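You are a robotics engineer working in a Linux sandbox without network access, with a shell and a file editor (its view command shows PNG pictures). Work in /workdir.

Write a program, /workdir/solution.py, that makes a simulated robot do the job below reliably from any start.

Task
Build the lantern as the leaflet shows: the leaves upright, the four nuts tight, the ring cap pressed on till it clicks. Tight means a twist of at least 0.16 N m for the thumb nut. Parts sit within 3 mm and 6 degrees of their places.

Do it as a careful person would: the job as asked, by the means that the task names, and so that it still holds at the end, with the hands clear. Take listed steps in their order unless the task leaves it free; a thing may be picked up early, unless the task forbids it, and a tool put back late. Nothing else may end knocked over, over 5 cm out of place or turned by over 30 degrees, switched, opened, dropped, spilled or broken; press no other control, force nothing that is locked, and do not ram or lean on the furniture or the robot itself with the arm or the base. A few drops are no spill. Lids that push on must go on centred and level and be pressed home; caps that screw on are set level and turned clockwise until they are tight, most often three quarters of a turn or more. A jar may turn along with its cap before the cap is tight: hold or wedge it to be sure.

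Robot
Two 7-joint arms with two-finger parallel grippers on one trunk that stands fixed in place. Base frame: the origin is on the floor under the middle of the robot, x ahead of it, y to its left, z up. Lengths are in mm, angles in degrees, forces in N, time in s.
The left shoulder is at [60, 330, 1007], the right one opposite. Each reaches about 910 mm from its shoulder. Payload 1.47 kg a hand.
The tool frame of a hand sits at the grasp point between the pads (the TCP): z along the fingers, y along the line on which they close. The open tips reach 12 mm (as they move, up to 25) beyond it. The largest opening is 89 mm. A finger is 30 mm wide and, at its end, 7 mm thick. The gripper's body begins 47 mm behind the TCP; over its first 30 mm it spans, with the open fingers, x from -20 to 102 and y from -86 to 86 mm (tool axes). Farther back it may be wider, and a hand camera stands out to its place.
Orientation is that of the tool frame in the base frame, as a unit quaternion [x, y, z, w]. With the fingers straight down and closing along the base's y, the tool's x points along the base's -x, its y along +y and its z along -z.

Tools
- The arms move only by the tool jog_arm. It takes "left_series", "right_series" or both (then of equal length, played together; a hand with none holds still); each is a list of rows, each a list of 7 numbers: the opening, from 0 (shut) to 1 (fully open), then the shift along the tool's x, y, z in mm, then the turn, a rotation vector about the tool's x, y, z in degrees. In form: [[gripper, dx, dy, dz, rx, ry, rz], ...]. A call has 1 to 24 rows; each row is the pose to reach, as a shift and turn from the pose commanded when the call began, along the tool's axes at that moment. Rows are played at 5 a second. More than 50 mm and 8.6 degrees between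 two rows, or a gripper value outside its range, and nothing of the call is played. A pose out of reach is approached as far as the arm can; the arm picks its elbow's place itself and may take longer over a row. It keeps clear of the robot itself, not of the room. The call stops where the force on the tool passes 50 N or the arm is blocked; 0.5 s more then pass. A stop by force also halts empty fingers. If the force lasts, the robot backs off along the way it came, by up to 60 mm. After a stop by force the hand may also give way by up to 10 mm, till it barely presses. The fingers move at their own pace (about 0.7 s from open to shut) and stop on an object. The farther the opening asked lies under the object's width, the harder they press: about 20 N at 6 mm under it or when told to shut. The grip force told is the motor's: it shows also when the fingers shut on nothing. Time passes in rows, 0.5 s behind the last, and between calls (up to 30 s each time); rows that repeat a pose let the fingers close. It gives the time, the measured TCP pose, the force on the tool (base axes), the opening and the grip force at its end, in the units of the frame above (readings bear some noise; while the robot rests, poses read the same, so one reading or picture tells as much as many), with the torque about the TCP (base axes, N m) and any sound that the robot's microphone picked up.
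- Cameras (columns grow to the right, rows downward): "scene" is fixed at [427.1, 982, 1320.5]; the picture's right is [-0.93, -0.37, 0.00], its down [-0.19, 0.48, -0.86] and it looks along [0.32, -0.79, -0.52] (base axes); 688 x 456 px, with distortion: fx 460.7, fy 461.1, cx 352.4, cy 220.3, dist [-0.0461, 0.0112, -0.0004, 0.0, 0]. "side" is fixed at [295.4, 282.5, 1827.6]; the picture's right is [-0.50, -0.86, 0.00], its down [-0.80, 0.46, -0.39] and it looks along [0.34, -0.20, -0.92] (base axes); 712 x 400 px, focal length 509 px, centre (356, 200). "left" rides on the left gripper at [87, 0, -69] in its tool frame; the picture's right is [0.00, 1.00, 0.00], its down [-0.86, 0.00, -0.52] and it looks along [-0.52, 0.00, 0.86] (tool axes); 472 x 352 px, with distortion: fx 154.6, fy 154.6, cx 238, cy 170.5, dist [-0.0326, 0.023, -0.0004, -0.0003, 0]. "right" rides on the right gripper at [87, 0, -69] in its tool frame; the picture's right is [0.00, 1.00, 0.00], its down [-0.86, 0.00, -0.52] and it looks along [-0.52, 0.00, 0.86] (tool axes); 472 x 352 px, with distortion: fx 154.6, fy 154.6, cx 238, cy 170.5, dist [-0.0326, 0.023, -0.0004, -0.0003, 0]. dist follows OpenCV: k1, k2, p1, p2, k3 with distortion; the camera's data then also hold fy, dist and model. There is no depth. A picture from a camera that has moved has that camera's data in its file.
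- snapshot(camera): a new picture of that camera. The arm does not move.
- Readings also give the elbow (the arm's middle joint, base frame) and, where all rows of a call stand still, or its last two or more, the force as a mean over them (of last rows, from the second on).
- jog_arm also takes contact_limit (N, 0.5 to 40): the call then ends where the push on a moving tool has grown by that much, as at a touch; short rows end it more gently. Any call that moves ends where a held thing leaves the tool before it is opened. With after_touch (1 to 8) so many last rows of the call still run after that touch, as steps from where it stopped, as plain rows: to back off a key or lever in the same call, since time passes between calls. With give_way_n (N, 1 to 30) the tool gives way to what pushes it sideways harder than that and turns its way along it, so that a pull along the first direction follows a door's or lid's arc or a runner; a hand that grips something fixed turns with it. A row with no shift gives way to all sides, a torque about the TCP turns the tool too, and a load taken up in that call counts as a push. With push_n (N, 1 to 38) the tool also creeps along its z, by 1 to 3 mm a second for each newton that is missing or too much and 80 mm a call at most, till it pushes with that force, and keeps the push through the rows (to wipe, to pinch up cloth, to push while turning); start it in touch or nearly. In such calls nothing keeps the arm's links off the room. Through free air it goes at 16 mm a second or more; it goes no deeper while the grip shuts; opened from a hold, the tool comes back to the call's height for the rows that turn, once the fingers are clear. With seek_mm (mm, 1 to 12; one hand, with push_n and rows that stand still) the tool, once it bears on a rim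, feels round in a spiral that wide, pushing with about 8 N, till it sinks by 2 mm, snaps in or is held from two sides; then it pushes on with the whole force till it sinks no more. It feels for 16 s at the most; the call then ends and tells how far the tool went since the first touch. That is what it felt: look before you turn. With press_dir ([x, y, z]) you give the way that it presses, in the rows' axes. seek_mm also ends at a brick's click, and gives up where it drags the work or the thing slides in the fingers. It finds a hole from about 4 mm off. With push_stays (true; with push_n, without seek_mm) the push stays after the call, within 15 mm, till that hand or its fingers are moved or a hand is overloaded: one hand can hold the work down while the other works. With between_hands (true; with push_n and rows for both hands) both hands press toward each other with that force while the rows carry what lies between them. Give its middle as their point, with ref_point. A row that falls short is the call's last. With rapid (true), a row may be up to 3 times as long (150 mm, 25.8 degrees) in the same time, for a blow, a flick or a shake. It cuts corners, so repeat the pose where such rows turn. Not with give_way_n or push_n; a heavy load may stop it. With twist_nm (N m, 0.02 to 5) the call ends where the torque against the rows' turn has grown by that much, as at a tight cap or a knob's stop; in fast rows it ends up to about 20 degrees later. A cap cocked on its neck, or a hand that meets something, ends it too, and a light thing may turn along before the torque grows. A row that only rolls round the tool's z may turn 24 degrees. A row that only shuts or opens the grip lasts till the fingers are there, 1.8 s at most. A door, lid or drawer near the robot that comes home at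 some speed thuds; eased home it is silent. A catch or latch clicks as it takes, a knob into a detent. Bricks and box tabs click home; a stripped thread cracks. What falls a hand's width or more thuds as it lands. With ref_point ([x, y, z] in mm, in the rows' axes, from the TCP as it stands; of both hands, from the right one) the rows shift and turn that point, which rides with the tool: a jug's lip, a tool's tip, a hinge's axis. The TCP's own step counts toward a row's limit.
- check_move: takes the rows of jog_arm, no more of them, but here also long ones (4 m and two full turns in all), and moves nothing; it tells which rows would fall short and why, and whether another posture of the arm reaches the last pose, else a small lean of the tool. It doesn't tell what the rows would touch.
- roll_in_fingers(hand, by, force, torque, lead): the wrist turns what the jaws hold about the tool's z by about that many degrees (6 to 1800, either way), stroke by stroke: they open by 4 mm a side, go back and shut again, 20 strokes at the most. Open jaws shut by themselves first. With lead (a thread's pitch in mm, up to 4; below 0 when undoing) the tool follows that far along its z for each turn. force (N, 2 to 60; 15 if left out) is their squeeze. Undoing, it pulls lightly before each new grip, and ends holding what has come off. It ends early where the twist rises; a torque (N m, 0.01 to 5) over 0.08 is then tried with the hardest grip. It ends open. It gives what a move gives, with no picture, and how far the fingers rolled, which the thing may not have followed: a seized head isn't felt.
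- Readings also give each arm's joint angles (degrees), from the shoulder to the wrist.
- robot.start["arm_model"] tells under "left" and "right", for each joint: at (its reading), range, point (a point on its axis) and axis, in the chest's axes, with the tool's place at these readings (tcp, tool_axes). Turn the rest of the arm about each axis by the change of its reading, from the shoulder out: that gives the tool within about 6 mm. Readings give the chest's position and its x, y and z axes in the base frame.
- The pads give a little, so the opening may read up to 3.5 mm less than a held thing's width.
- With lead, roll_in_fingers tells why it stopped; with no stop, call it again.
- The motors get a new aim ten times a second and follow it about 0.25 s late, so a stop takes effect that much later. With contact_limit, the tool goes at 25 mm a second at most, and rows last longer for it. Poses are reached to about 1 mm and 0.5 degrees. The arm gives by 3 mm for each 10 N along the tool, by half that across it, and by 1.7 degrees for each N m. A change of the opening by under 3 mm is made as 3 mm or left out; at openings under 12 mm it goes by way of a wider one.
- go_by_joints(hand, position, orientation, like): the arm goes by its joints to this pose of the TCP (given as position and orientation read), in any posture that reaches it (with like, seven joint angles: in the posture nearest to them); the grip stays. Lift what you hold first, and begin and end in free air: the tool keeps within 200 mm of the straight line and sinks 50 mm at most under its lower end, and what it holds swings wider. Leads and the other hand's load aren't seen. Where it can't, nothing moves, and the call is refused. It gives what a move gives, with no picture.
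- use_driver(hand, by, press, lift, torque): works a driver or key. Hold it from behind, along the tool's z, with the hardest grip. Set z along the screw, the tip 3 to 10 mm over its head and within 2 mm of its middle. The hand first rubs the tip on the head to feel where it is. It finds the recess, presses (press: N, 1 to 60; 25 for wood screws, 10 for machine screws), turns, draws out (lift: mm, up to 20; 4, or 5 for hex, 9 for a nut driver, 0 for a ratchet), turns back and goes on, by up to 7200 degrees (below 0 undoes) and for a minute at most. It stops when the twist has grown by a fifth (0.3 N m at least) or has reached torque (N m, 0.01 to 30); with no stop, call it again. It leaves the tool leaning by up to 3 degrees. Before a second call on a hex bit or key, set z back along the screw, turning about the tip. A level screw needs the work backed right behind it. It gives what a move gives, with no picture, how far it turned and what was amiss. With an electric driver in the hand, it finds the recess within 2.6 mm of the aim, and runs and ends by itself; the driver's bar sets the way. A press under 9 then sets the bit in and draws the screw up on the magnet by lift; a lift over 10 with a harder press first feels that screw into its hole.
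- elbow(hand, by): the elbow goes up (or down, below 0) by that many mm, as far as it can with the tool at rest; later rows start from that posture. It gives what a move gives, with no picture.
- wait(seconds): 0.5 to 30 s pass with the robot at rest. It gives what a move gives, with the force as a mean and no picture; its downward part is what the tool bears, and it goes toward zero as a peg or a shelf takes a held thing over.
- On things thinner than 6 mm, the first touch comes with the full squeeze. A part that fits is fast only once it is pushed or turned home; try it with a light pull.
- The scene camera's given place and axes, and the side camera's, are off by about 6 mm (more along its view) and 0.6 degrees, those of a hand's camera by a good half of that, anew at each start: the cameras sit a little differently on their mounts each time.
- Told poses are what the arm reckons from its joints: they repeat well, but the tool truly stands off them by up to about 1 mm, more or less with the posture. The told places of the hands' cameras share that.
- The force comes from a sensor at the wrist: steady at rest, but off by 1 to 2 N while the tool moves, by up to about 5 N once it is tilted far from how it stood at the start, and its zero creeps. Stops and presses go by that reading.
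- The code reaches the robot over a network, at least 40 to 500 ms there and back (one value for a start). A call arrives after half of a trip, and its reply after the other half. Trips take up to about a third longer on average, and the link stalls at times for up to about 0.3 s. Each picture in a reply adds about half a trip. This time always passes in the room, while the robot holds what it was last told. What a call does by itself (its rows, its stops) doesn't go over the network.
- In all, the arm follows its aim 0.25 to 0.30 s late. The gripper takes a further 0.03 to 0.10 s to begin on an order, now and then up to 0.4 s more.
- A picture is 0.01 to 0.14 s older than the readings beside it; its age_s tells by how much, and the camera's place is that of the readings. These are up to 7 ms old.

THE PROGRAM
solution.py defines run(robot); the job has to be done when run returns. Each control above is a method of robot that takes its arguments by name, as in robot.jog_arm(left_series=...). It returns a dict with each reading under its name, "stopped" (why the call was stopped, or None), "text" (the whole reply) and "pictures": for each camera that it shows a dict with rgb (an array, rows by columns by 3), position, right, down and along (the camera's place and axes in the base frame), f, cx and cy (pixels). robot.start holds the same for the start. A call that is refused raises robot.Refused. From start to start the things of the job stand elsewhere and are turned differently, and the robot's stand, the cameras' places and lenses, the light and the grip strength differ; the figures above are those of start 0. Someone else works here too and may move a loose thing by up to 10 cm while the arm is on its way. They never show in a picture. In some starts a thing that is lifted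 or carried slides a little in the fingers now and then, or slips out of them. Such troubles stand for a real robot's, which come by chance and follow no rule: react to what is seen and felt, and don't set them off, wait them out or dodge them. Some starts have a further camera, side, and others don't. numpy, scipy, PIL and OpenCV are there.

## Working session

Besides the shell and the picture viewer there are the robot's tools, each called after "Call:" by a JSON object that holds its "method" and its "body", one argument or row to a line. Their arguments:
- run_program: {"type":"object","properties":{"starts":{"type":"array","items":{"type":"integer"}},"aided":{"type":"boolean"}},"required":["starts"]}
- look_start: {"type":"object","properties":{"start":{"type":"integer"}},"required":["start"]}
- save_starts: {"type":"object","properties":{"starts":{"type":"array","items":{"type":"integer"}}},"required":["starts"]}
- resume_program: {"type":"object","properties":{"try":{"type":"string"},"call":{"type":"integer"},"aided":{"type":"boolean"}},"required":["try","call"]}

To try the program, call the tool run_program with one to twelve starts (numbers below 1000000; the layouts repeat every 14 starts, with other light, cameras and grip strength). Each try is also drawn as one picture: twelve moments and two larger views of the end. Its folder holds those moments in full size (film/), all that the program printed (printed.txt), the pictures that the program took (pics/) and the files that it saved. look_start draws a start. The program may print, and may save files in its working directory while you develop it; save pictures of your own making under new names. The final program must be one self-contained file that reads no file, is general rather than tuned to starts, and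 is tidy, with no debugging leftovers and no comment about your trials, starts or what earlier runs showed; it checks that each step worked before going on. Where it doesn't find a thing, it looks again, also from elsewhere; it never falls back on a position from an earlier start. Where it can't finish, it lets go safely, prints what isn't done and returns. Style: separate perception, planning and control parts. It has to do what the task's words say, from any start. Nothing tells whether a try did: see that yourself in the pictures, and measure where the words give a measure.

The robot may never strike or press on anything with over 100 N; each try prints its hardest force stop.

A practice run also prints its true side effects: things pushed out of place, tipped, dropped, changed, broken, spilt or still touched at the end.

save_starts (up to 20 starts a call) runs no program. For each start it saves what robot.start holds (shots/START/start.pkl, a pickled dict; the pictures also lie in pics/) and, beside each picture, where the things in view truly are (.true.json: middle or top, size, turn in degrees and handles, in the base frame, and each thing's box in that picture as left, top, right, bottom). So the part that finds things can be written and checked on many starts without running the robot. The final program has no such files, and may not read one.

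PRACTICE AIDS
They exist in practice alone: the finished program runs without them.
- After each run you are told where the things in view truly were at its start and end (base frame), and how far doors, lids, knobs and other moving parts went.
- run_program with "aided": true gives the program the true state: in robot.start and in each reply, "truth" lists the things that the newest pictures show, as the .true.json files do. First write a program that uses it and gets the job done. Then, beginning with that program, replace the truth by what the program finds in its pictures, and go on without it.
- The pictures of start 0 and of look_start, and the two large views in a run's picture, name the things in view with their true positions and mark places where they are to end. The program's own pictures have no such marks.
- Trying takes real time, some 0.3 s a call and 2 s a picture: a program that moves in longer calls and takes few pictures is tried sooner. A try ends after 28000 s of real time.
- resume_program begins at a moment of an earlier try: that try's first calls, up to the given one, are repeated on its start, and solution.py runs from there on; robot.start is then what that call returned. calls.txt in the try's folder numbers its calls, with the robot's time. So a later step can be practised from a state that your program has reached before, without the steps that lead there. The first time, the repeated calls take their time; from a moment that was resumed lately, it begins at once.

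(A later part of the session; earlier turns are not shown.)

```bash
cd /workdir && cat src/20_see.py src/30_find.py
```

```text
# ======================================================================================
# Perception: pictures, and fitting shapes to their edges
# ======================================================================================

def ramp(values, low, high):
    return np.clip((values - low) / (high - low), 0, 1)


def structure_tensor(image):
    smooth = cv2.GaussianBlur(image, (0, 0), 0.8)
    dx, dy = (cv2.Sobel(smooth, -1, *order, scale=0.125) for order in ((1, 0), (0, 1)))
    return np.dstack([(dx * dx).sum(2), (dx * dy).sum(2), (dy * dy).sum(2)])


class Camera:
    """What is learnt about one camera: how it sits off its told place, and the table's colour in it."""

    def __init__(self, name):
        self.name, self.offset, self.table_tint = name, np.eye(4), None


def told_pose(picture):
    u, _, v = np.linalg.svd(np.array([picture["right"], picture["down"], picture["along"]]).T)
    return pose(picture["position"], u @ v)


class View:
    """One picture, with the poses and openings of both hands at its time."""

    def __init__(self, camera, picture, tools, openings):
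        self.camera, self.tools, self.openings = camera, tools, openings
        self.told, self.nudge = told_pose(picture), np.eye(4)
        self.focal = np.array([picture["f"], picture.get("fy", picture["f"])])
        self.centre = np.array([picture["cx"], picture["cy"]]) - 0.5
        self.lens = np.asarray(picture.get("dist", np.zeros(5)), float)
        self.image = cv2.GaussianBlur(picture["rgb"].astype(np.float32), (0, 0), 0.5)
        self.size = np.array(self.image.shape[1::-1])
        self.maps = {}

    @property
    def pose(self):
        return self.told @ self.camera.offset @ self.nudge

    def pixels(self, local):
        """Pixels of points that are given in the camera's frame."""
        flat = np.clip(local[:, :2] / np.maximum(local[:, 2:], 1e-3), -2.2, 2.2)
        x, y = flat[:, 0], flat[:, 1]
        k1, k2, p1, p2, k3 = self.lens
        rr = x * x + y * y
        r2 = np.minimum(rr, 1.3 * ((self.size / 2 / self.focal) ** 2).sum())
        gain = 1 + r2 * (k1 + r2 * (k2 + r2 * k3))
        bent = np.stack([x * gain + 2 * p1 * x * y + p2 * (rr + 2 * x * x),
                         y * gain + 2 * p2 * x * y + p1 * (rr + 2 * y * y)], 1)
        return bent * self.focal + self.centre

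    def project(self, points, border=2):
        """Pixels of points of the room, and which of them lie in the picture."""
        local = apply(inverse(self.pose), points)
        pixels = self.pixels(local)
        return pixels, (local[:, 2] > 10) & ((pixels >= border) & (pixels <= self.size - 1 - border)).all(1)

    def obstacles(self, parts, clear=("film",)):
        """Triples of (owner, pose, solid) for the grippers and for the parts, but for what can be seen through."""
        found = [(None, self.tools[side], solid) for side in self.tools for solid in gripper_solids(self.openings[side])]
        found += [(None, self.tools[side], HAND_CAMERA) for side in self.tools if side != self.camera.name]
        for part in parts:
            where = part.pose_in(self.tools)
            found += [(part, where, solid) for solid in part.shape.solids if solid.material not in clear]
        return found

    def sees(self, points, obstacles, owner=None):
        """Which points lie in the picture with nothing in front of them."""
        seen, eye = self.project(points, 4)[1], self.pose[:3, 3]
        frame = None
        for part, where, solid in obstacles:
            if where is not frame:
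                frame, back = where, inverse(where)
                local, local_eye = apply(back, points), apply(back, eye)
            seen &= ~solid.hides(local, local_eye, -0.5 if part is owner and part else 1.5)
        return seen

    def uncovered(self, parts, grow=3.0):
        """Mask of the pixels that show neither a gripper nor one of the parts."""
        mask, back = np.ones(self.image.shape[:2], np.uint8), inverse(self.pose)
        for _, where, solid in self.obstacles(parts, clear=()):
            local = apply(back @ where, solid.hull(grow))
            if local[:, 2].max() > 20:
                local[:, 2] = np.maximum(local[:, 2], 5)
                cv2.fillConvexPoly(mask, cv2.convexHull(np.round(self.pixels(local)).astype(np.int32)), 0)
        return mask.astype(np.float32)

    def read(self, picture, pixels):
        """Values of a picture or map at pixels, given in an array of any shape."""
        flat = np.asarray(pixels, np.float32).reshape(-1, 2)
        padded = np.zeros((-(-max(len(flat), 1) // 256) * 256, 2), np.float32)
        padded[:len(flat)] = flat
        values = cv2.remap(picture, padded.reshape(-1, 256, 2), None, cv2.INTER_LINEAR, borderMode=cv2.BORDER_REPLICATE)
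        return values.reshape(len(padded), -1)[:len(flat)].reshape(pixels.shape[:-1] + picture.shape[2:])

    def tints(self):
        """Redness, yellowness and lightness of each pixel, as logarithms."""
        r, g, b = np.log(cv2.GaussianBlur(self.image, (0, 0), 0.6) + 6).transpose(2, 0, 1)
        return np.dstack([r - g, g - b, g])

    def map(self, name):
        """How much each pixel looks like a material (0 to 1); colours are taken against the table's."""
        if not self.maps:
            tints = self.tints()
            like_table = np.abs(tints[..., :2] - self.camera.table_tint[:2]).sum(2) < 0.05
            like_table &= tints[..., 2] > self.camera.table_tint[2] - 0.7
            table = np.median(tints[like_table], 0) if like_table.sum() > 500 else self.camera.table_tint
            red, yellow, light = (tints - table).astype(np.float32).transpose(2, 0, 1)
            lit = ramp(light, -1.9, -1.5)
            leaf = ramp(red - yellow, 0.2, 0.32) * ramp(red, 0.35, 0.45)
            self.maps = {
                "light": light,
                "table": ramp(np.abs(red) + np.abs(yellow) - 0.15 * np.minimum(-light, 0.5).clip(0), 0.09, 0.05)
                * ramp(light, -0.9, -0.6),
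                "paper": ramp(yellow, -0.06, -0.11) * ramp(red, -0.14, -0.09) * ramp(light, -0.6, -0.35),
                "wood": ramp(red, 0.11, 0.18) * ramp(red, 0.44, 0.36) * ramp(yellow, 0.36, 0.25)
                * ramp(light, -0.2, -0.45) * lit,
                "brass": np.maximum(ramp(yellow - 0.9 * red, 0.08, 0.22) * lit,
                                    ramp(light, 0.15, 0.3) * ramp(yellow - red, 0.03, 0.1)),
                "copper": ramp(red, 0.28, 0.38) * ramp(yellow, 0.12, 0.24) * ramp(yellow - red, 0.2, 0.08),
                "amber": np.maximum(ramp(yellow, 0.17, 0.3) * ramp(red, 0.12, 0.19), leaf),
                "leaf": leaf,
                "hole": ramp(light, -0.5, -1.6),
                "tensor": structure_tensor(self.image),
            }
        return self.maps.get(name)


def learn_table_tint(camera, views):
    """The table's colour in this camera: the commonest one where the table top is expected."""
    spots = np.array([(x, y, TABLE) for x in range(520, 920, 10) for y in range(-400, 560, 10)], float)
    tints = []
    for view in views:
        pixels, inside = view.project(spots)
        inside &= view.read(view.uncovered([]), pixels) > 0.9
        tints.append(view.read(view.tints(), pixels[inside]))
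    tints = np.vstack(tints)
    tints = tints[tints[:, 2] > np.percentile(tints[:, 2], 30)]
    tint = np.median(tints, 0)
    for width in (0.15, 0.08, 0.05):
        tint = np.median(tints[np.abs(tints[:, :2] - tint[:2]).sum(1) < width], 0)
    camera.table_tint = tint


class Edges:
    """Where the outline of a part is expected in a view, and how far from there the picture's edges lie."""

    def __init__(self, view, part, obstacles, reach):
        where, back = part.pose_in(view.tools), inverse(view.pose)
        eye = apply(inverse(where), view.pose[:3, 3])
        groups = part.shape.outline(eye, 2.5 * np.linalg.norm(eye) / view.focal[0])
        samples = np.vstack([edge for _, edge in groups] or [np.zeros((0, 9))])
        materials = np.repeat([material for material, _ in groups], [len(edge) for _, edge in groups])
        seen = view.sees(apply(where, samples[:, :3]), obstacles, part)
        samples, materials = samples[seen], materials[seen]
        self.view, self.part, self.count, self.materials = view, part, len(samples), materials
        self.points = apply(where, samples[:, :3])
        self.local = apply(back, self.points)
        self.pixels = view.pixels(self.local)
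        image_of = lambda vectors: view.pixels(self.local + vectors @ (back @ where)[:3, :3].T) - self.pixels
        along = unit(image_of(samples[:, 3:6]))
        across = along[:, ::-1] * (1, -1)
        self.across = across * np.where((across * image_of(samples[:, 6:])).sum(1) < 0, -1, 1)[:, None]
        self.miss, self.weight = self.search(along, reach) if self.count else (np.zeros(0), np.zeros(0))

    def search(self, along, reach):
        view, steps = self.view, np.arange(-reach - 2, reach + 2.01, 0.5)
        line = self.pixels[:, None] + self.across[:, None] * steps[None, :, None]
        profile = np.mean([view.read(view.image, line + k * along[:, None]) for k in (-1, 0, 1)], 0)
        contrast = np.linalg.norm(profile[:, 4:] - profile[:, :-4], axis=2)
        steps, line = steps[2:-2], line[:, 2:-2]
        fits = np.ones_like(contrast)
        for material in set(self.materials):
            chosen = self.materials == material
            if view.map(material) is not None:
                inner, outer = (view.read(view.map(material), line[chosen] + k * self.across[chosen, None]) for k in (-2, 2))
                fits[chosen] = 0.25 + 0.75 * ramp(inner - outer, 0.0, 0.5)
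        peaks = np.zeros_like(contrast)
        peaks[:, 1:-1] = (contrast[:, 1:-1] >= contrast[:, :-2]) & (contrast[:, 1:-1] > contrast[:, 2:])
        merit = peaks * np.sqrt(contrast) * fits * np.exp(-0.5 * (steps / (reach + 0.5)) ** 2)
        rows, best = np.arange(self.count), np.clip(merit.argmax(1), 1, len(steps) - 2)
        before, peak, after = (contrast[rows, best + k] for k in (-1, 0, 1))
        miss = steps[best] + np.clip(0.25 * (before - after) / np.minimum(before - 2 * peak + after, -1e-6), -0.25, 0.25)
        full = np.where(self.materials == "wax", 22.0, 45.0)
        weight = ramp(peak / full, 0.2, 1.0) * fits[rows, best] * (merit.max(1) > 0)
        return miss, weight * np.where(self.materials == "steel", 0.4, 1.0)

    def slopes(self):
        """Change of each sample's place across its edge for each mm that it moves in the camera's frame."""
        return np.stack([((self.view.pixels(self.local + 0.01 * axis) - self.pixels) * self.across).sum(1) * 100
                         for axis in np.eye(3)], 1)


def twist_rows(points, slopes):
    """Derivatives by a shift (mm) and by a turn (degrees) about the origin."""
    return np.hstack([slopes, np.radians(np.cross(points, slopes))])


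RIGID = (0, 0, 0, 0, 0, 0)
ON_TABLE = (15, 15, 0, 0, 0, 15)
ARM_SLACK = (0.35, 0.35, 0.35, 0.05, 0.05, 0.05)
MOUNT_SLACK = (4, 4, 4, 0.4, 0.4, 0.4)


def fit(views, freedom, scenery=(), reaches=(6, 3, 1.5, 1.5), slack=None, calibrate=False):
    """Move parts till their outlines lie on the edges in the views.

    `freedom` gives for each part how far it may be off: three shifts and three turns, in the part's own
    frame, or for a held part in the tool's. `slack` gives the same for the
    views that may move; with `calibrate` the cameras' seats are fitted too. `scenery` may hide the parts.
    """
    unknowns = dict(freedom)
    unknowns.update(slack or {})
    unknowns.update({view.camera: MOUNT_SLACK for view in views if calibrate})
    column = {thing: slice(6 * i, 6 * i + 6) for i, thing in enumerate(unknowns)}
    stiffness = np.maximum(np.concatenate([np.asarray(s, float) for s in unknowns.values()]), 1e-4) ** -2
    moved, everything = np.zeros(len(stiffness)), list(dict.fromkeys([*freedom, *scenery]))
    for reach in reaches:
        blocks = []
        for view in views:
            obstacles = view.obstacles(everything)
            for part in freedom:
                edges = Edges(view, part, obstacles, reach)
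                if edges.count < 3:
                    continue
                slopes = edges.slopes()
                frame = view.tools[part.hand] if part.hand else part.pose
                rows = {part: twist_rows(apply(inverse(frame), edges.points), slopes @ view.pose[:3, :3].T @ frame[:3, :3])}
                rows.update({thing: -twist_rows(edges.local, slopes) for thing in (view, view.camera) if thing in column})
                columns = np.concatenate([np.arange(len(moved))[column[thing]] for thing in rows])
                blocks.append((columns, np.hstack(list(rows.values())), edges.miss, edges.weight))
        step = np.zeros(len(moved))
        for scale in (reach, reach / 2, reach / 3, reach / 3):
            normal, pull = np.diag(stiffness), -stiffness * moved
            for columns, J, miss, weight in blocks:
                w = 1.5 * weight / (1 + ((miss - J @ step[columns]) / scale) ** 2) ** 2
                normal[np.ix_(columns, columns)] += J.T @ (J * w[:, None])
                pull[columns] += J.T @ (w * miss)
            step = np.linalg.solve(normal, pull)
        moved += step
        for thing in unknowns:
            change = pose(step[column[thing]][:3], turn(step[column[thing]][3:]))
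            if isinstance(thing, Part):
                thing.pose = change @ thing.pose if thing.hand else thing.pose @ change
            elif isinstance(thing, View):
                thing.nudge = thing.nudge @ change
            else:
                thing.offset = thing.offset @ change


def support(views, part, scenery=()):
    """The share of the part's visible outline that the pictures bear out."""
    found = count = 0
    for view in views:
        edges = Edges(view, part, view.obstacles(dict.fromkeys([part, *scenery])), 2.5)
        used = edges.materials != "steel"
        found += (ramp(edges.weight, 0.1, 0.4) * ramp(np.abs(edges.miss), 1.3, 0.7))[used].sum()
        count += used.sum()
    return found / max(count, 12)


# ======================================================================================
# Perception: finding the parts and the free table top
# ======================================================================================

WHOLE_TABLE = ((420, 1020), (-720, 860))


class Overhead:
    """What the views agree on in level slices of the room, on a grid seen from above."""

    def __init__(self, views, known, window=WHOLE_TABLE, cell=3.0):
        self.views, self.cell, self.layers, self.slices = views, cell, {}, {}
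        self.masks = [view.uncovered(known) for view in views]
        self.x, self.y = np.meshgrid(*(np.arange(low, high, cell) for low, high in window), indexing="ij")

    def slice(self, height):
        """For each view: the cells that it shows, their pixels and the points themselves."""
        if height not in self.slices:
            points = np.stack([self.x.ravel(), self.y.ravel(), np.full(self.x.size, TABLE + height)], 1)
            self.slices[height] = []
            for view, mask in zip(self.views, self.masks):
                near = np.flatnonzero(np.linalg.norm(points - view.pose[:3, 3], axis=1) < 3.6 * view.focal[0])
                pixels, inside = view.project(points[near])
                inside &= view.read(mask, pixels) > 0.5
                self.slices[height].append((view, near[inside], pixels[inside].astype(np.float32), points[near[inside]]))
        return self.slices[height]

    def layer(self, feature, height, along=None):
        """Mean over the views of a material's map, or of the strength of edges that run `along`."""
        key = (feature, height, along)
        if key not in self.layers:
            total, count = np.zeros((2, self.x.size), np.float32)
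            for view, cells, pixels, points in self.slice(height):
                count[cells] += 1
                if along is None:
                    total[cells] += view.read(view.map(feature), pixels)
                    continue
                u, v = unit(view.project(points + along)[0] - pixels).T
                xx, xy, yy = view.read(view.map("tensor"), pixels).T
                lengthwise = np.maximum(xx * u * u + 2 * xy * u * v + yy * v * v, 0)
                crosswise = np.maximum(xx + yy - lengthwise, 0)
                total[cells] += ramp(np.sqrt(crosswise) - np.sqrt(lengthwise), 1.0, 6.0 if feature == "faint edge" else 12.0)
            self.layers[key] = (total / (count + 0.5)).reshape(self.x.shape)
        return self.layers[key]

    def match(self, probes, rest):
        """Score of a part at each cell, if it stands as the pose `rest` does at the origin."""
        score = np.zeros(self.x.shape, np.float32)
        for feature, weight, samples in probes:
            points = apply(rest, samples[:, :3])
            for point, tangent in zip(points, samples[:, 3:6] @ rest[:3, :3].T):
                along = None
                if feature.endswith("edge"):
                    heading = round(np.degrees(np.arctan2(tangent[1], tangent[0])) / 15) * 15 % 180
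                    along = tuple(UP if abs(tangent[2]) > 0.7 else direction(heading))
                shift = np.float32([[1, 0, -point[1] / self.cell], [0, 1, -point[0] / self.cell]])
                layer = self.layer(feature, round(point[2] / 2) * 2, along)
                score += weight / len(points) * cv2.warpAffine(layer, shift, layer.shape[::-1])
        return score

    def candidates(self, probes, rests, count, spacing):
        """The best places, as pairs of (score, pose)."""
        scores = np.array([self.match(probes, rest) for rest in rests])
        best, which, found = scores.max(0), scores.argmax(0), []
        for _ in range(count):
            i = np.unravel_index(best.argmax(), best.shape)
            found.append((float(best[i]), shifted(rests[which[i]], (self.x[i], self.y[i], TABLE))))
            best[np.hypot(self.x - self.x[i], self.y - self.y[i]) < spacing] = -9
        return found


def ring(radius, z):
    return circle_samples(z * UP, radius, 1e3)


def square(half, z, pitch=40):
    corners = [np.array([a * half, b * half, z], float) for a, b in CORNERS]
    return np.vstack([line_samples(corners[k - 1], corners[k], pitch, UP) for k in range(4)])


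def stroke(a, b, pitch):
    return line_samples(np.array(a, float), np.array(b, float), pitch, UP)


def plate_probes(z):
    return [("wood", 0.3, square(64, z)), ("wood", 0.3, square(73, z)),
            ("wood", -0.3, square(81, z)), ("wood", -0.3, square(90, z))]


# For each kind: what should (weight above 0) and should not show at points of its frame.
PROBES = {
    "base": plate_probes(22) + [("wood", 0.4, ring(20, 22))],
    "roof": plate_probes(10) + [("copper", 0.4, ring(28, 22))],
    "post": [("hole", 1.0, ring(1, 124)), ("hole", -1.0, ring(8, 124)), ("wood", 0.4, ring(8, 124)),
             ("edge", 0.4, square(12, 124, 8))],
    "pane": [("edge", 0.4, stroke((-49, 0, 118), (49, 0, 118), 10)),
             ("edge", 0.2, stroke((-49.5, 0, 34), (-49.5, 0, 114), 25)),
             ("edge", 0.2, stroke((49.5, 0, 34), (49.5, 0, 114), 25)),
             ("leaf", 0.3, stroke((-24, 0, 54), (24, 0, 54), 10)), ("amber", 0.1, stroke((-49, 0, 94), (49, 0, 94), 14))],
    "dish": [("brass", 0.6, ring(23, 20)), ("brass", 0.4, ring(12, 10)), ("brass", -1.0, ring(37, 10))],
    "cap": [("copper", 1.0, ring(17, 10)), ("copper", -1.0, ring(35, 10))],
    "nut": [("brass", 1.0, ring(7, 14)), ("brass", -1.0, ring(20, 10))],
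    "candle": [("faint edge", 0.8, ring(20.6, 70)), ("faint edge", -0.5, ring(12, 70)), ("table", 0.3, ring(12, 70)),
               ("light", 0.5, ring(15, 70)), ("table", -0.1, ring(30, 70))],
}
# For each kind: the least score and the least support with which it counts as found.
ENOUGH = {"base": (0.5, 0.5), "roof": (0.5, 0.5), "post": (0.5, 0.45), "pane": (0.35, 0.35),
          "dish": (0.35, 0.45), "cap": (0.35, 0.45), "nut": (0.3, 0.4), "candle": (0.3, 0.3)}
RACKED = ("post", "pane")
FREEDOM = {kind: ON_TABLE if SHAPES[kind].symmetry else (15, 15, 0, 0, 0, 0) for kind in PROBES}
FREEDOM.update(post=(15, 15, 0, 0.5, 0.5, 15), pane=(15, 15, 0, 1, 1, 15))


def rack_under(part):
    """The piece of its rack that a racked part stands in."""
    return Part(part.kind + " rack", upright(*part.xy, TABLE, yaw_of(part.pose)))


def standing_poses(kind):
    yaws = {"base": range(0, 90, 4), "roof": range(0, 90, 4), "post": range(0, 90, 15), "pane": range(0, 180, 4)}
    return [upright(0, 0, RACK_FLOOR if kind in RACKED else 0, yaw) for yaw in yaws.get(kind, [0])]


def around(xy, reach):
    return tuple((centre - reach, centre + reach) for centre in xy)


def overlap(a, b):
    """Whether two parts would stand in each other."""
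    return any(solid.gap(apply(inverse(q.pose) @ p.pose, [s.hull().mean(0) for s in p.shape.solids])).min() < 8
               for p, q in ((a, b), (b, a)) for solid in q.shape.solids)


def find(views, kind, wanted, known, window=WHOLE_TABLE, rough=False):
    """Up to `wanted` parts of a kind among what the known parts leave unexplained, the surest first.
    With `rough`, the cameras' seats are not yet known."""
    least_score, least_support = ENOUGH[kind]
    overhead = Overhead(views, known, window, 2.0 if kind == "post" else 3.0)
    found = []
    for score, where in overhead.candidates(PROBES[kind], standing_poses(kind), wanted + 3, 25):
        part = Part(kind, where)
        if score < least_score or any(overlap(part, other) for other in known):
            continue
        if not rough:
            scenery = known + ([rack_under(part)] if kind in RACKED else [])
            if kind == "cap":
                orient_cap(views, part, scenery)
            fit(views, {part: FREEDOM[kind]}, scenery, (3, 2, 1.5))
            backing = support(views, part, scenery)
            if backing < least_support:
                continue
            score += backing
        found.append((score, part))
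    parts = []
    for _, part in sorted(found, key=lambda pair: -pair[0]):
        if len(parts) < wanted and not any(overlap(part, other) for other in parts):
            parts.append(part)
    return parts


def groove_evidence(views, post, scenery):
    """For the four faces of a post: how much darker their middle is than their sides, and how well that is seen."""
    darkness, weight = np.zeros(4), np.zeros(4)
    heights, offsets = np.linspace(25, 115, 10), np.array([-8, -6.5, -1.5, 0, 1.5, 6.5, 8])
    for view in views:
        where, obstacles = post.pose_in(view.tools), view.obstacles(dict.fromkeys([post, *scenery]))
        eye = apply(inverse(where), view.pose[:3, 3])
        for face in range(4):
            normal = direction(90 * face)
            local = 12 * normal + heights[:, None, None] * UP + offsets[None, :, None] * np.cross(UP, normal)
            points = apply(where, local.reshape(-1, 3))
            pixels = view.project(points)[0].reshape(len(heights), -1, 2)
            lengthwise = unit(np.gradient(pixels[:, 3], axis=0))
            span = np.abs(((pixels[:, -1] - pixels[:, 0]) * lengthwise[:, ::-1] * (1, -1)).sum(1))
            rows = view.sees(points, obstacles, post).reshape(len(heights), -1).all(1) & (span > 4)
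            if eye @ normal > 20 and rows.any():
                light = view.read(view.map("light"), pixels[rows])
                dip = np.minimum(light[:, :2].max(1), light[:, 5:].max(1)) - light[:, 2:5].min(1)
                w = np.minimum(span[rows] - 3, 8) / 80
                darkness[face] += w @ np.clip(dip, 0, 0.4)
                weight[face] += w.sum()
    return darkness / np.maximum(weight, 1e-6), weight


def orient_post(views, post, scenery):
    """Turn the post's frame so that its grooves face +x and +y; gives the lead over the next best way."""
    darkness, weight = groove_evidence(views, post, scenery)
    grooved = np.clip((darkness - 0.11) / 0.08, -1, 1) * np.minimum(weight, 1)
    merit = grooved + np.roll(grooved, -1)
    post.pose = post.pose @ upright(0, 0, 0, 90 * merit.argmax())
    return merit.max() - np.sort(merit)[-2]


def orient_cap(views, cap, scenery):
    """Turn the cap's frame so that its ring stands as it does in the pictures."""
    trials = [Part("cap", cap.pose @ upright(0, 0, 0, yaw)) for yaw in range(0, 180, 6)]
    scenery = [part for part in scenery if part is not cap]
    cap.pose = max(trials, key=lambda trial: support(views, trial, scenery)).pose


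class TableTop:
    """The table's edges, and how high the things stand that are no part of the job."""

    def __init__(self, views, parts):
        overhead = Overhead(views, parts, cell=4.0)
        self.origin, self.cell, x, y = np.array([overhead.x[0, 0], overhead.y[0, 0]]), overhead.cell, overhead.x, overhead.y
        spots = np.array([part.xy for part in parts])
        across, along = (overhead.layer("faint edge", 0, tuple(direction(heading))) for heading in (90, 0))
        self.front = self.edge(across, x, y, spots[:, 0].min() - 10, spots[:, 1])
        self.right = self.edge(along, y, x, spots[:, 1].min() - 10, [self.front[0] + 20, self.front[0] + 400])
        self.left = self.edge(along, -y, x, -spots[:, 1].max() - 10, [self.front[0] + 20, self.front[0] + 400])
        paper = ndimage.binary_opening((overhead.layer("paper", 0) > 0.3) & (x > self.front[0] + 150)
                                       & (self.inside(np.stack([x, y], -1)) > 10), iterations=2)
        leaflet = np.zeros(x.shape, np.uint8)
        if paper.any():
            labels = ndimage.label(ndimage.binary_dilation(paper, iterations=4))[0]
            cells = np.argwhere(paper & (labels == np.bincount(labels[paper]).argmax()))
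            cv2.fillConvexPoly(leaflet, cv2.convexHull(cells[:, ::-1].astype(np.int32)), 1)
            leaflet = np.maximum.accumulate(leaflet, axis=0)
        leaflet[x > 1000] = 1
        self.leaflet = (ndimage.distance_transform_edt(1 - leaflet) - ndimage.distance_transform_edt(leaflet)) * self.cell

    def edge(self, strength, depth, run, limit, extent):
        """The line depth = offset + slope * run, short of `limit`, along which the edges are strongest."""
        cells = (run > np.min(extent)) & (run < np.max(extent)) & (depth < limit)
        best = (0.0, limit - 10, 0.0)
        for slope in np.linspace(-0.12, 0.12, 25):
            bins = np.round((limit + 150 - depth[cells] + slope * run[cells]) / self.cell).astype(int)
            votes = np.bincount(np.maximum(bins, 0), strength[cells], minlength=1)
            best = max(best, (votes.max(), limit + 150 - votes.argmax() * self.cell, slope))
        return best[1:]

    def inside(self, points):
        """How far points lie within the table's edges."""
        x, y = points[..., 0], points[..., 1]
        return np.min([depth - offset - slope * run for (offset, slope), depth, run in
                       ((self.front, x, y), (self.right, y, x), (self.left, -y, x))], 0)

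    def leaflet_gap(self, points):
        """How far points keep from the leaflet, which leans back from its foot."""
        cells = ((points[:, :2] - self.origin) / self.cell).T
        from_foot = ndimage.map_coordinates(self.leaflet, cells, order=1, mode="nearest")
        return 0.9 * from_foot + 0.4 * (points[:, 2] - TABLE)


def take_stock(views, cameras):
    """Find the kit in the views, and calibrate the cameras on it. Gives the parts and the racks."""
    parts = []
    for kind in ("roof", "base"):
        parts += find(views, kind, 1, parts, rough=True)
    for camera in cameras:
        camera.offset = np.eye(4)
    if parts:
        fit(views, {part: ON_TABLE for part in parts}, (), (8, 5, 3, 2), calibrate=True)
    racks = []
    for kind in ("post", "pane", "dish", "cap", "nut", "candle"):
        surest = find(views, kind, 1, parts + racks) if kind in RACKED else []
        found = find(views, kind, SHAPES[kind].count, parts + racks, around(surest[0].xy, 190) if surest else WHOLE_TABLE)
        parts += found
        racks += [rack_under(part) for part in found if kind in RACKED]
    if parts:
        fit(views, {part: FREEDOM[part.kind] for part in parts}, racks, (2, 1.5),
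            {view: ARM_SLACK for view in views}, calibrate=True)
    return parts, racks
```

```bash
cd /workdir && cat src/40_plan.py src/50_control.py
```

```text
# ======================================================================================
# Planning: what the arms reach, and what they would touch
# ======================================================================================

WRIST_BACK, WRIST_ASIDE, ARM_SPAN = 247.0, 76.0, 640.0
MOST_TWIST, ARMS_APART = 160.0, 140.0


def heading_of(T):
    return float(np.degrees(np.arctan2(T[0, 1], -T[1, 1])))


class Arm:
    """The joints of one arm, from the robot's own model."""

    def __init__(self, start, side):
        model = start["arm_model"][side]
        chest = pose(start["chest position"], np.array(start["chest axes"]).T)
        self.side, self.zero = side, np.array(model["at"])
        self.low, self.high = np.array(model["range"]).T
        self.points, self.axes = apply(chest, model["point"]), unit(np.array(model["axis"]) @ chest[:3, :3].T)
        self.tool = chest @ pose(model["tcp"], np.array(model["tool_axes"]).T)
        self.shoulder = self.points[0]
        self.park = tool_pose((420, 430 * np.sign(self.shoulder[1]), 1050), 0)

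    def forward(self, angles):
        """The tool's pose, and a point and the direction of each joint's axis."""
        T, points, axes = np.eye(4), [], []
        for point, axis, change in zip(self.points, self.axes, angles - self.zero):
            points.append(apply(T, point))
            axes.append(T[:3, :3] @ axis)
            R = turn(axis * change)
            T = T @ pose(point - R @ point, R)
        return T @ self.tool, np.array(points), np.array(axes)

    def posture(self, goal):
        """Joint angles for a pose with the elbow straight up and the last joint in mid-range."""
        sense = self.axes[0][2]
        angles = np.array([sense * self.bearing(goal), 15, 0, 100, 0, 55, -sense * self.twist(goal)])
        for _ in range(40):
            T, points, axes = self.forward(angles)
            miss = np.r_[(goal[:3, 3] - T[:3, 3]) / 300, np.radians(turn_vector(goal[:3, :3] @ T[:3, :3].T))]
            J = np.vstack([np.cross(axes, T[:3, 3] - points).T / 300, axes.T])
            J[:, 2] = 0
            step = J.T @ np.linalg.solve(J @ J.T + 1e-3 * np.eye(6), miss)
            angles = np.clip(angles + np.degrees(step) / max(1, np.abs(step).max() / 0.3), self.low + 2, self.high - 2)
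        return angles

    def range_to(self, points):
        return np.linalg.norm(np.asarray(points)[..., :2] - self.shoulder[:2], axis=-1)

    def bearing(self, T):
        return float(np.degrees(np.arctan2(T[1, 3] - self.shoulder[1], T[0, 3] - self.shoulder[0])))

    def twist(self, T):
        return wrap(heading_of(T) - self.bearing(T))

    def spare(self, T):
        """By how much the arm could stretch beyond this pose."""
        to_wrist = T[:3, 3] - WRIST_BACK * T[:3, 2] - self.shoulder
        along = to_wrist @ T[:3, 2]
        return ARM_SPAN - np.hypot(along, np.linalg.norm(to_wrist - along * T[:3, 2]) - WRIST_ASIDE)

    def footprint(self, T):
        """Points along the arm as it is seen from above."""
        wrist = T[:3, 3] - WRIST_BACK * T[:3, 2]
        return np.vstack([np.linspace(self.shoulder, wrist, 12), np.linspace(wrist, T[:3, 3], 6),
                          apply(T, [HAND_CAMERA.centre])])[:, :2]

    def within_reach(self, T):
        for _ in range(3):
            T = shifted(T, min(self.spare(T), 0) * direction(self.bearing(T)))
        return T

    def blend(self, A, B, step=42.0, swing=8.0):
        """Poses after A on the straight way to B; the wrist never turns through the end of its range."""
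        first, last = (self.bearing(T) + self.twist(T) for T in (A, B))
        lean_a, lean_b = turn((0, 0, -first)) @ A[:3, :3], turn((0, 0, -last)) @ B[:3, :3]
        change = turn_vector(lean_a.T @ lean_b)
        n = int(np.ceil(max(1, distance(A, B) / step, (abs(last - first) + np.linalg.norm(change)) / swing)))
        return [pose(A[:3, 3] + s * (B[:3, 3] - A[:3, 3]), turn((0, 0, first + s * (last - first))) @ lean_a @ turn(s * change))
                for s in np.arange(1, n + 1) / n]


class Space:
    """The things that stand on the table, and the arms with their tools at `stances`, as obstacles to a hand."""

    def __init__(self, things, table, stances):
        self.table, self.footprints = table, {arm: arm.footprint(T) for arm, T in stances.items()}
        self.points = np.vstack([apply(thing.pose, thing.shape.skin) for thing in things] or [np.zeros((0, 3))])

    def clearance(self, arm, T, opening, load=None):
        """The least gap to the hand, its forearm and a load, which is a shape and its pose in the tool frame."""
        solids = gripper_solids(opening) + [HAND_CAMERA, Box((0, 0, -WRIST_BACK), (55, 55, 50))]
        corners = apply(T, np.vstack([solid.hull() for solid in solids]))
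        gaps = [self.table.leaflet_gap(corners).min(), corners[:, 2].min() - TABLE + 20]
        points = self.points[self.points[:, 2] > corners[:, 2].min() - 40]
        local = apply(inverse(T), points)
        local = local[(np.abs(local[:, :2]) < 140).all(1)]
        gaps += [solid.gap(local).min(initial=40) for solid in solids]
        wrist = T[:3, 3] - WRIST_BACK * T[:3, 2]
        forearm = unit(arm.shoulder - wrist)
        nearest = wrist + np.clip((points - wrist) @ forearm, 0, 400)[:, None] * forearm
        gaps.append(np.linalg.norm(points - nearest, axis=1).min(initial=100) - 55)
        own = arm.footprint(T)
        gaps += [np.linalg.norm(own[:, None] - theirs, axis=2).min() - ARMS_APART
                 for other, theirs in self.footprints.items() if other is not arm]
        if load:
            shape, where = load[0], T @ load[1]
            local = apply(inverse(where), self.points)
            local = local[np.linalg.norm(local, axis=1) < np.hypot(shape.radius, shape.height) + 40]
            gaps += [solid.gap(local).min(initial=40) for solid in shape.solids]
            gaps.append(self.table.leaflet_gap(apply(where, shape.hull)).min())
        return min(gaps)

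    def route(self, arm, A, B, opening, load=None):
        """The lowest way from A over the things to B, as a list of poses, or None."""
        hanging = np.vstack([[0, 0, 25]] + ([apply(load[1], load[0].hull)] if load else []))
        drop = max(-(hanging @ T[2, :3]).min() for T in (A, B))
        margin = min(20, *(self.clearance(arm, T, opening, load) - 2 for T in (A, B)))
        for height in (100, 150, 190, 235, 285) if load else (190, 235, 285):
            z = max(TABLE + height + drop, A[2, 3], B[2, 3])
            corners = [A, raised(A, z - A[2, 3]), raised(B, z - B[2, 3]), B]
            poses = [arm.within_reach(T) for P, Q in zip(corners, corners[1:]) for T in arm.blend(P, Q, 25)][:-1] + [B]
            if all(self.clearance(arm, T, opening, load) >= margin for T in poses):
                return poses
        return None


# ======================================================================================
# Planning: grips, and who carries what
# ======================================================================================

class Grip:
    """How a kind of part is taken: across what width, between which heights over its foot, from which sides,
    how much wider the fingers open, and how far it is lifted before it goes anywhere."""

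    def __init__(self, width, tip_height, top, heading_step, play, lift):
        self.width, self.tip_height, self.top = width, tip_height, top
        self.headings, self.opening, self.lift = range(0, 360, heading_step), width + play, lift

    def tool(self, heading, tilt):
        """The tool's pose in the part's frame. The line of contact passes through the middle of the pads."""
        T, sine = tool_pose((0, 0, 0), heading, tilt), np.sin(np.radians(tilt))
        aside = np.clip(0.5 * min(self.top - self.tip_height, 35) * sine, -10, 10)
        tip = (self.tip_height + (15 - abs(aside)) * abs(sine)) * UP
        return shifted(T, tip + aside * T[:3, 0] - tip_reach(self.width) * T[:3, 2])


GRIPS = {
    "base": Grip(6, 130, ROD_TOP, 15, 24, 6),
    "dish": Grip(54, 7.5, 20, 15, 18, 25),
    "candle": Grip(42, 38, 70, 15, 22, 25),
    "post": Grip(24, 89, POST_HEIGHT, 90, 16, 28),
    "pane": Grip(3, 91, PANE_HEIGHT, 180, 19, 28),
    "roof": Grip(36, 35, CHIMNEY_TOP, 15, 24, 25),
    "nut": Grip(23, 3.5, NUT_HEIGHT, 15, 19, 25),
    "cap": Grip(48, 2.0, 9, 36, 22, 25),
}
TILTS = (0, 6, -6, 12, -12, 18, 24, 30, 36, 42, 48)


class Fitting:
    """How a kind of part goes on: how high over its seat it meets the lantern, from how high it is brought down,
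    by what steps it may be turned there, and with which tilts of the hand."""

    def __init__(self, entry, rise, symmetry, tilts=TILTS):
        self.entry, self.rise, self.symmetry, self.tilts = entry, rise, symmetry, tilts


FITTINGS = {
    "dish": Fitting(5, 165, 15, (0,)),
    "candle": Fitting(16, 160, 15, (0,)),
    "post": Fitting(ROD_TOP - POST_FOOT, ROD_TOP - POST_FOOT + 16, 360),
    "pane": Fitting(ROOF_FOOT - BASE_THICK, ROD_TOP - BASE_THICK + 12, 180),
    "roof": Fitting(ROD_TOP - ROOF_FOOT, ROD_TOP - ROOF_FOOT + 24, 90),
    "nut": Fitting(ROD_TOP - ROOF_FOOT - ROOF_THICK, 30, 15, (0,)),
    "cap": Fitting(STUD_TOP - CHIMNEY_TOP, 30, 90, (0, 6, 12)),
}
ON_THE_TABLE = Fitting(0, 30, 15)


class Carry:
    """A plan: `arm` takes `part` with the tool at `hold` in the part's frame and brings it to `goal`."""

    def __init__(self, cost, arm, part, hold, goal):
        self.cost, self.arm, self.part, self.hold, self.goal = cost, arm, part, hold, goal


def look_height(part):
    """How far over its grip the hand stops for a last look at a part."""
    return part.shape.height - GRIPS[part.kind].tip_height + 20


def visit_cost(arm, space, T, opening, rise):
    """How awkward it is to come down to the pose T from `rise` above it; infinite if it can't be done."""
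    spare, twist = min(arm.spare(T), arm.spare(raised(T, rise))), abs(arm.twist(T))
    if spare < 0 or twist > MOST_TWIST:
        return np.inf
    gap = np.inf
    for height in np.linspace(0, rise, int(rise / 50) + 2):
        gap = min(gap, space.clearance(arm, raised(T, height), opening))
        if gap < 2:
            return np.inf
    return 0.4 * max(30 - spare, 0) + 0.02 * max(150 - spare, 0) + 0.03 * twist + 1.5 * max(15 - gap, 0)


class Planner:
    """Plans the carrying of one part; it remembers what each way of taking and of putting it costs."""

    def __init__(self, arms, space, part):
        self.arms, self.space, self.part, self.grip, self.costs = arms, space, part, GRIPS[part.kind], {}

    def cost(self, arm, where, heading, tilt, rise):
        key = (arm, where.tobytes(), heading % 360, tilt)
        if key not in self.costs:
            self.costs[key] = visit_cost(arm, self.space, where @ self.grip.tool(heading, tilt), self.grip.opening, rise)
        return self.costs[key]

    def carry(self, goal, fitting):
        """The best way to bring the part to `goal`, or None."""
        part, grip, options = self.part, self.grip, []
        for tilt, arm in itertools.product(fitting.tilts, self.arms):
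            if options and min(option.cost for option in options) < 0.5 * abs(tilt) + 4:
                break
            for heading in grip.headings:
                take = self.cost(arm, part.pose, heading, tilt, look_height(part)) + 0.5 * abs(tilt)
                for yaw in range(0, 360, fitting.symmetry) if take < np.inf else ():
                    cost = take + self.cost(arm, goal, heading + yaw, tilt, fitting.rise)
                    if cost < np.inf:
                        options.append(Carry(cost, arm, part, grip.tool(heading, tilt), goal @ upright(0, 0, 0, yaw)))
        for option in sorted(options, key=lambda option: option.cost)[:12]:
            lifted, hovering = raised(part.pose @ option.hold, grip.lift), raised(option.goal @ option.hold, fitting.rise)
            if self.space.route(option.arm, lifted, hovering, grip.width, (part.shape, inverse(option.hold))):
                return option
        return None


def pair_up(planners, goals, fitting):
    """Share the parts out among the goals. Gives the pair to begin with, as two indices, and its plan or None."""
    plans = [[planner.carry(goal, fitting) for goal in goals] for planner in planners]
    costs = np.array([[plan.cost if plan else 1e3 for plan in row] for row in plans])
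    i, j = min(zip(*linear_sum_assignment(costs)), key=lambda pair: costs[pair])
    return i, j, plans[i][j]


def free_spots(arms, space, part, keep_out=None):
    """Places on the table where a part is easy to take again, the nearest first."""
    spots = np.array([(x, y, TABLE) for x in range(480, 800, 15) for y in range(-600, 700, 15)], float)
    radius, ranges = part.shape.radius, np.min([arm.range_to(spots) for arm in arms], 0)
    good = (space.table.inside(spots) > radius + 25) & (space.table.leaflet_gap(spots) > radius + 50) & (ranges < 660)
    if keep_out:
        good &= keep_out(spots) > radius + 8
    room = np.full(len(spots), 100.0)
    for above, margin in ((0, 22), (45, 50)):
        points = space.points[space.points[:, 2] >= TABLE + above, :2]
        if len(points):
            room = np.minimum(room, KDTree(points).query(spots[:, :2])[0] - radius - margin)
    cost = np.linalg.norm(spots[:, :2] - part.xy, axis=1) + 8 * np.maximum(25 - room, 0)
    chosen = []
    for spot in spots[good & (room > 0)][cost[good & (room > 0)].argsort()]:
        if all(np.linalg.norm(spot - other) > 45 for other in chosen):
            chosen.append(spot)
    return [pose(spot) for spot in chosen]


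def lookout(arm, mount, target, azimuth, aside, above):
    """The tool's pose for a look at `target` from that side, with the target well clear of the fingers."""
    T = tool_pose((0, 0, 0), azimuth + 180, np.degrees(np.arctan2(aside, above)) + 6)
    return shifted(T, target + aside * direction(azimuth) + above * UP - (T @ mount)[:3, 3])


def lookouts(arm, mount, space, target, asides, least_above):
    """Pairs of (azimuth, tool pose) for the looks at `target` that an arm can take."""
    top = max(space.points[:, 2].max(initial=TABLE), TABLE + ROD_TOP)
    for azimuth, aside in itertools.product(range(0, 360, 15), asides):
        T = lookout(arm, mount, target, azimuth, aside, max(least_above, top + 150 - target[2]))
        wrist = T[:3, 3] - WRIST_BACK * T[:3, 2]
        if (arm.spare(T) > 15 and abs(arm.twist(T)) < 75 and wrist[0] > 210 and arm.range_to(wrist) > 270
                and space.clearance(arm, T, FULL_OPENING) > 15):
            yield azimuth, T


# ======================================================================================
# Planning: where the base should stand
# ======================================================================================

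TRAILER_LENGTHS = (130.0, 200.0)
PLATE = Box((0, 0, 0), (77, 77, 1e4))
SMALL = ("dish", "candle", "nut", "cap")


def towed(start, rod, end, length, share=1.0):
    """Pose of the base after its rod (a point in its frame) is drawn that share of the straight way to `end`."""
    first = apply(start, rod)
    way = (end - first) * (1, 1, 0)
    behind = np.degrees(np.arctan2(-way[1], -way[0]))
    angle = np.radians(wrap(yaw_of(start) + np.degrees(np.arctan2(-rod[1], -rod[0])) - behind))
    swing = 2 * np.arctan(np.tan(angle / 2) * np.exp(-share * np.linalg.norm(way) / length)) - angle
    return pose(first + share * way, turn((0, 0, np.degrees(swing))) @ start[:3, :3]) @ pose(-rod)


def site_cost(site, arms, suppliers, table):
    """How awkward the lantern is to build with its base at `site`; infinite if it can't be done.
    `suppliers` names the arm that reaches the posts and the one that reaches the panes."""
    overhang = -table.inside(apply(site, PLATE.hull())).min()
    rods = np.array([(site @ seat)[:3, 3] for seat in SEATS["nut"]])
    farthest = np.min([arm.range_to(rods) for arm in arms], 0).max()
    tilts = []
    for kind, period in (("post", 90), ("pane", 180)):
        for seat in SEATS[kind]:
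            T, arm = site @ seat, suppliers[kind]
            use = np.cos(np.radians(wrap(yaw_of(T) - arm.bearing(T), period)))
            tilts.append(max(arm.range_to(T[:3, 3]) - 645, 0) / (4.3 * max(use, 0.05)))
    if overhang > 30 or farthest > 680 or max(tilts) > 36:
        return np.inf
    return max(overhang + 15, 0) + 0.5 * max(farthest - 640, 0) + 0.25 * sum(tilts) + 0.5 * max(tilts)


class Tow:
    """A plan to draw the base by one rod to `end`, and the room that this takes."""

    def __init__(self, start, rod, end):
        self.rod, self.end = rod, end
        self.sites = [towed(start, rod, end, length) for length in TRAILER_LENGTHS]
        self.lane = [towed(start, rod, end, length, share) for length in TRAILER_LENGTHS for share in np.linspace(0.15, 1, 6)]

    @staticmethod
    def gap(poses, points):
        return np.min([PLATE.gap(apply(inverse(T), points)) for T in poses], 0)

    def room(self, points):
        """How far points keep from where the base passes and from where the hands will work."""
        return np.minimum(self.gap(self.lane, points) - 15, self.gap(self.sites, points) - 45)

    def in_the_way(self, parts):
        return [part for part in parts if self.room(part.pose[None, :3, 3])[0] < part.shape.radius]


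def plan_tows(base, arms, suppliers, fixed, loose):
    """Ways to draw the base to a good site, the best first. `fixed` is the space of all that stays."""
    options, low = [], fixed.points[fixed.points[:, 2] < TABLE + 30]
    for seat in SEATS["nut"]:
        rod = seat[:3, 3] * (1, 1, 0)
        first, leading = apply(base.pose, rod), unit(base.pose[:3, :3] @ rod)
        for x, y in itertools.product(range(480, 700, 15), range(-150, 280, 15)):
            end = np.array([x, y, TABLE])
            if unit(end - first) @ leading < 0.3:
                continue
            sites = [towed(base.pose, rod, end, length) for length in TRAILER_LENGTHS]
            cost = max(site_cost(site, arms, suppliers, fixed.table) for site in sites)
            if cost < np.inf:
                tow = Tow(base.pose, rod, end)
                lane_gap, site_gap = (tow.gap(poses, low).min(initial=99) for poses in (tow.lane, tow.sites))
                if lane_gap > 10:
                    cost += 10 * len(tow.in_the_way(loose)) + max(30 - lane_gap, 0) + 0.5 * max(45 - site_gap, 0)
                    options.append((cost + 10 * (1 - unit(end - first) @ leading), tow))
    return sorted(options, key=lambda option: option[0])


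def plan_rod_grip(arms, space, base, tow):
    """The arm and the tool's pose in the base's frame for a tow, or None."""
    grip, options = GRIPS["base"], []
    way = tow.end - apply(base.pose, tow.rod)
    for arm, tilt, heading in itertools.product(arms, TILTS, grip.headings):
        hold = pose(tow.rod) @ grip.tool(heading, tilt)
        T = base.pose @ hold
        cost = 0.5 * abs(tilt) + visit_cost(arm, space, T, grip.opening, look_height(base))
        if cost < np.inf and arm.spare(raised(shifted(T, way), 60)) > 10:
            options.append((cost + 0.05 * abs(arm.twist(shifted(T, way))), arm, hold))
    return min(options, key=lambda option: option[0])[1:] if options else None

# ======================================================================================
# Control: one hand
# ======================================================================================

class Trouble(Exception):
    """A step didn't go as planned."""


class Hand:
    """Moves one arm, and keeps its last readings and the pose that it was last told."""

    def __init__(self, robot, side):
        self.robot, self.side, self.arm = robot, side, Arm(robot.start, side)
        self.read(robot.start)
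        self.aim, self.opening, self.load = self.at, FULL_OPENING, None
        self.mount = inverse(self.at) @ told_pose(robot.start["pictures"][side])

    def read(self, reply):
        reading = lambda name: np.array(reply[f"{self.side}_{name}"])
        self.at = pose(reading("position"), Rotation.from_quat(reading("orientation")).as_matrix())
        self.force, self.moment, self.width = reading("contact_force"), reading("moment"), float(reading("grip_width"))
        self.reply = reply  # dev
        return reply

    def play(self, poses, **options):
        """Go through the poses; gives the last reply, whose "stopped" tells if that ended early."""
        for first in range(0, len(poses), 24):
            batch, back = poses[first:first + 24], inverse(self.aim)
            rows = [[min(self.opening / FULL_OPENING, 1.0), *(back @ T)[:3, 3].tolist(), *turn_vector(back @ T).tolist()]
                    for T in batch]
            reply = self.read(self.robot.jog_arm(**{self.side + "_series": rows}, **options))
            self.aim = batch[-1]
            if reply["stopped"] or "push_n" in options:
                self.aim = self.at
                break
        return reply

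    def steps(self, goals, step):
        poses = [self.aim]
        for goal in goals:
            poses += self.arm.blend(poses[-1], goal, step)
        return poses[1:]

    def move(self, *goals, step=42.0):
        """Go through free air and come to rest."""
        reply = self.play(self.steps(goals, step) + [goals[-1]])
        if reply["stopped"] or distance(self.at, goals[-1]) > 6:
            show(self, 'move failed')  # dev
            raise Trouble(f"the {self.side} hand didn't get where it was sent ({reply['stopped']})")

    def feel(self, goal, limit, step=5.0):
        """Go toward `goal` till something pushes back; tells whether something did."""
        return bool(self.play(self.steps([goal], step), contact_limit=limit)["stopped"])

    def set_fingers(self, opening):
        self.opening = opening
        self.play([self.aim])

    def rest(self):
        self.read(self.robot.wait(seconds=0.5))

    def swing_to(self, goal):
        """Go by the joints, into the posture that all other moves start from."""
        self.read(self.robot.go_by_joints(hand=self.side, position=goal[:3, 3].tolist(),
                                          orientation=Rotation.from_matrix(goal[:3, :3]).as_quat().tolist(),
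                                          like=self.arm.posture(goal).tolist()))
        self.aim = goal
```

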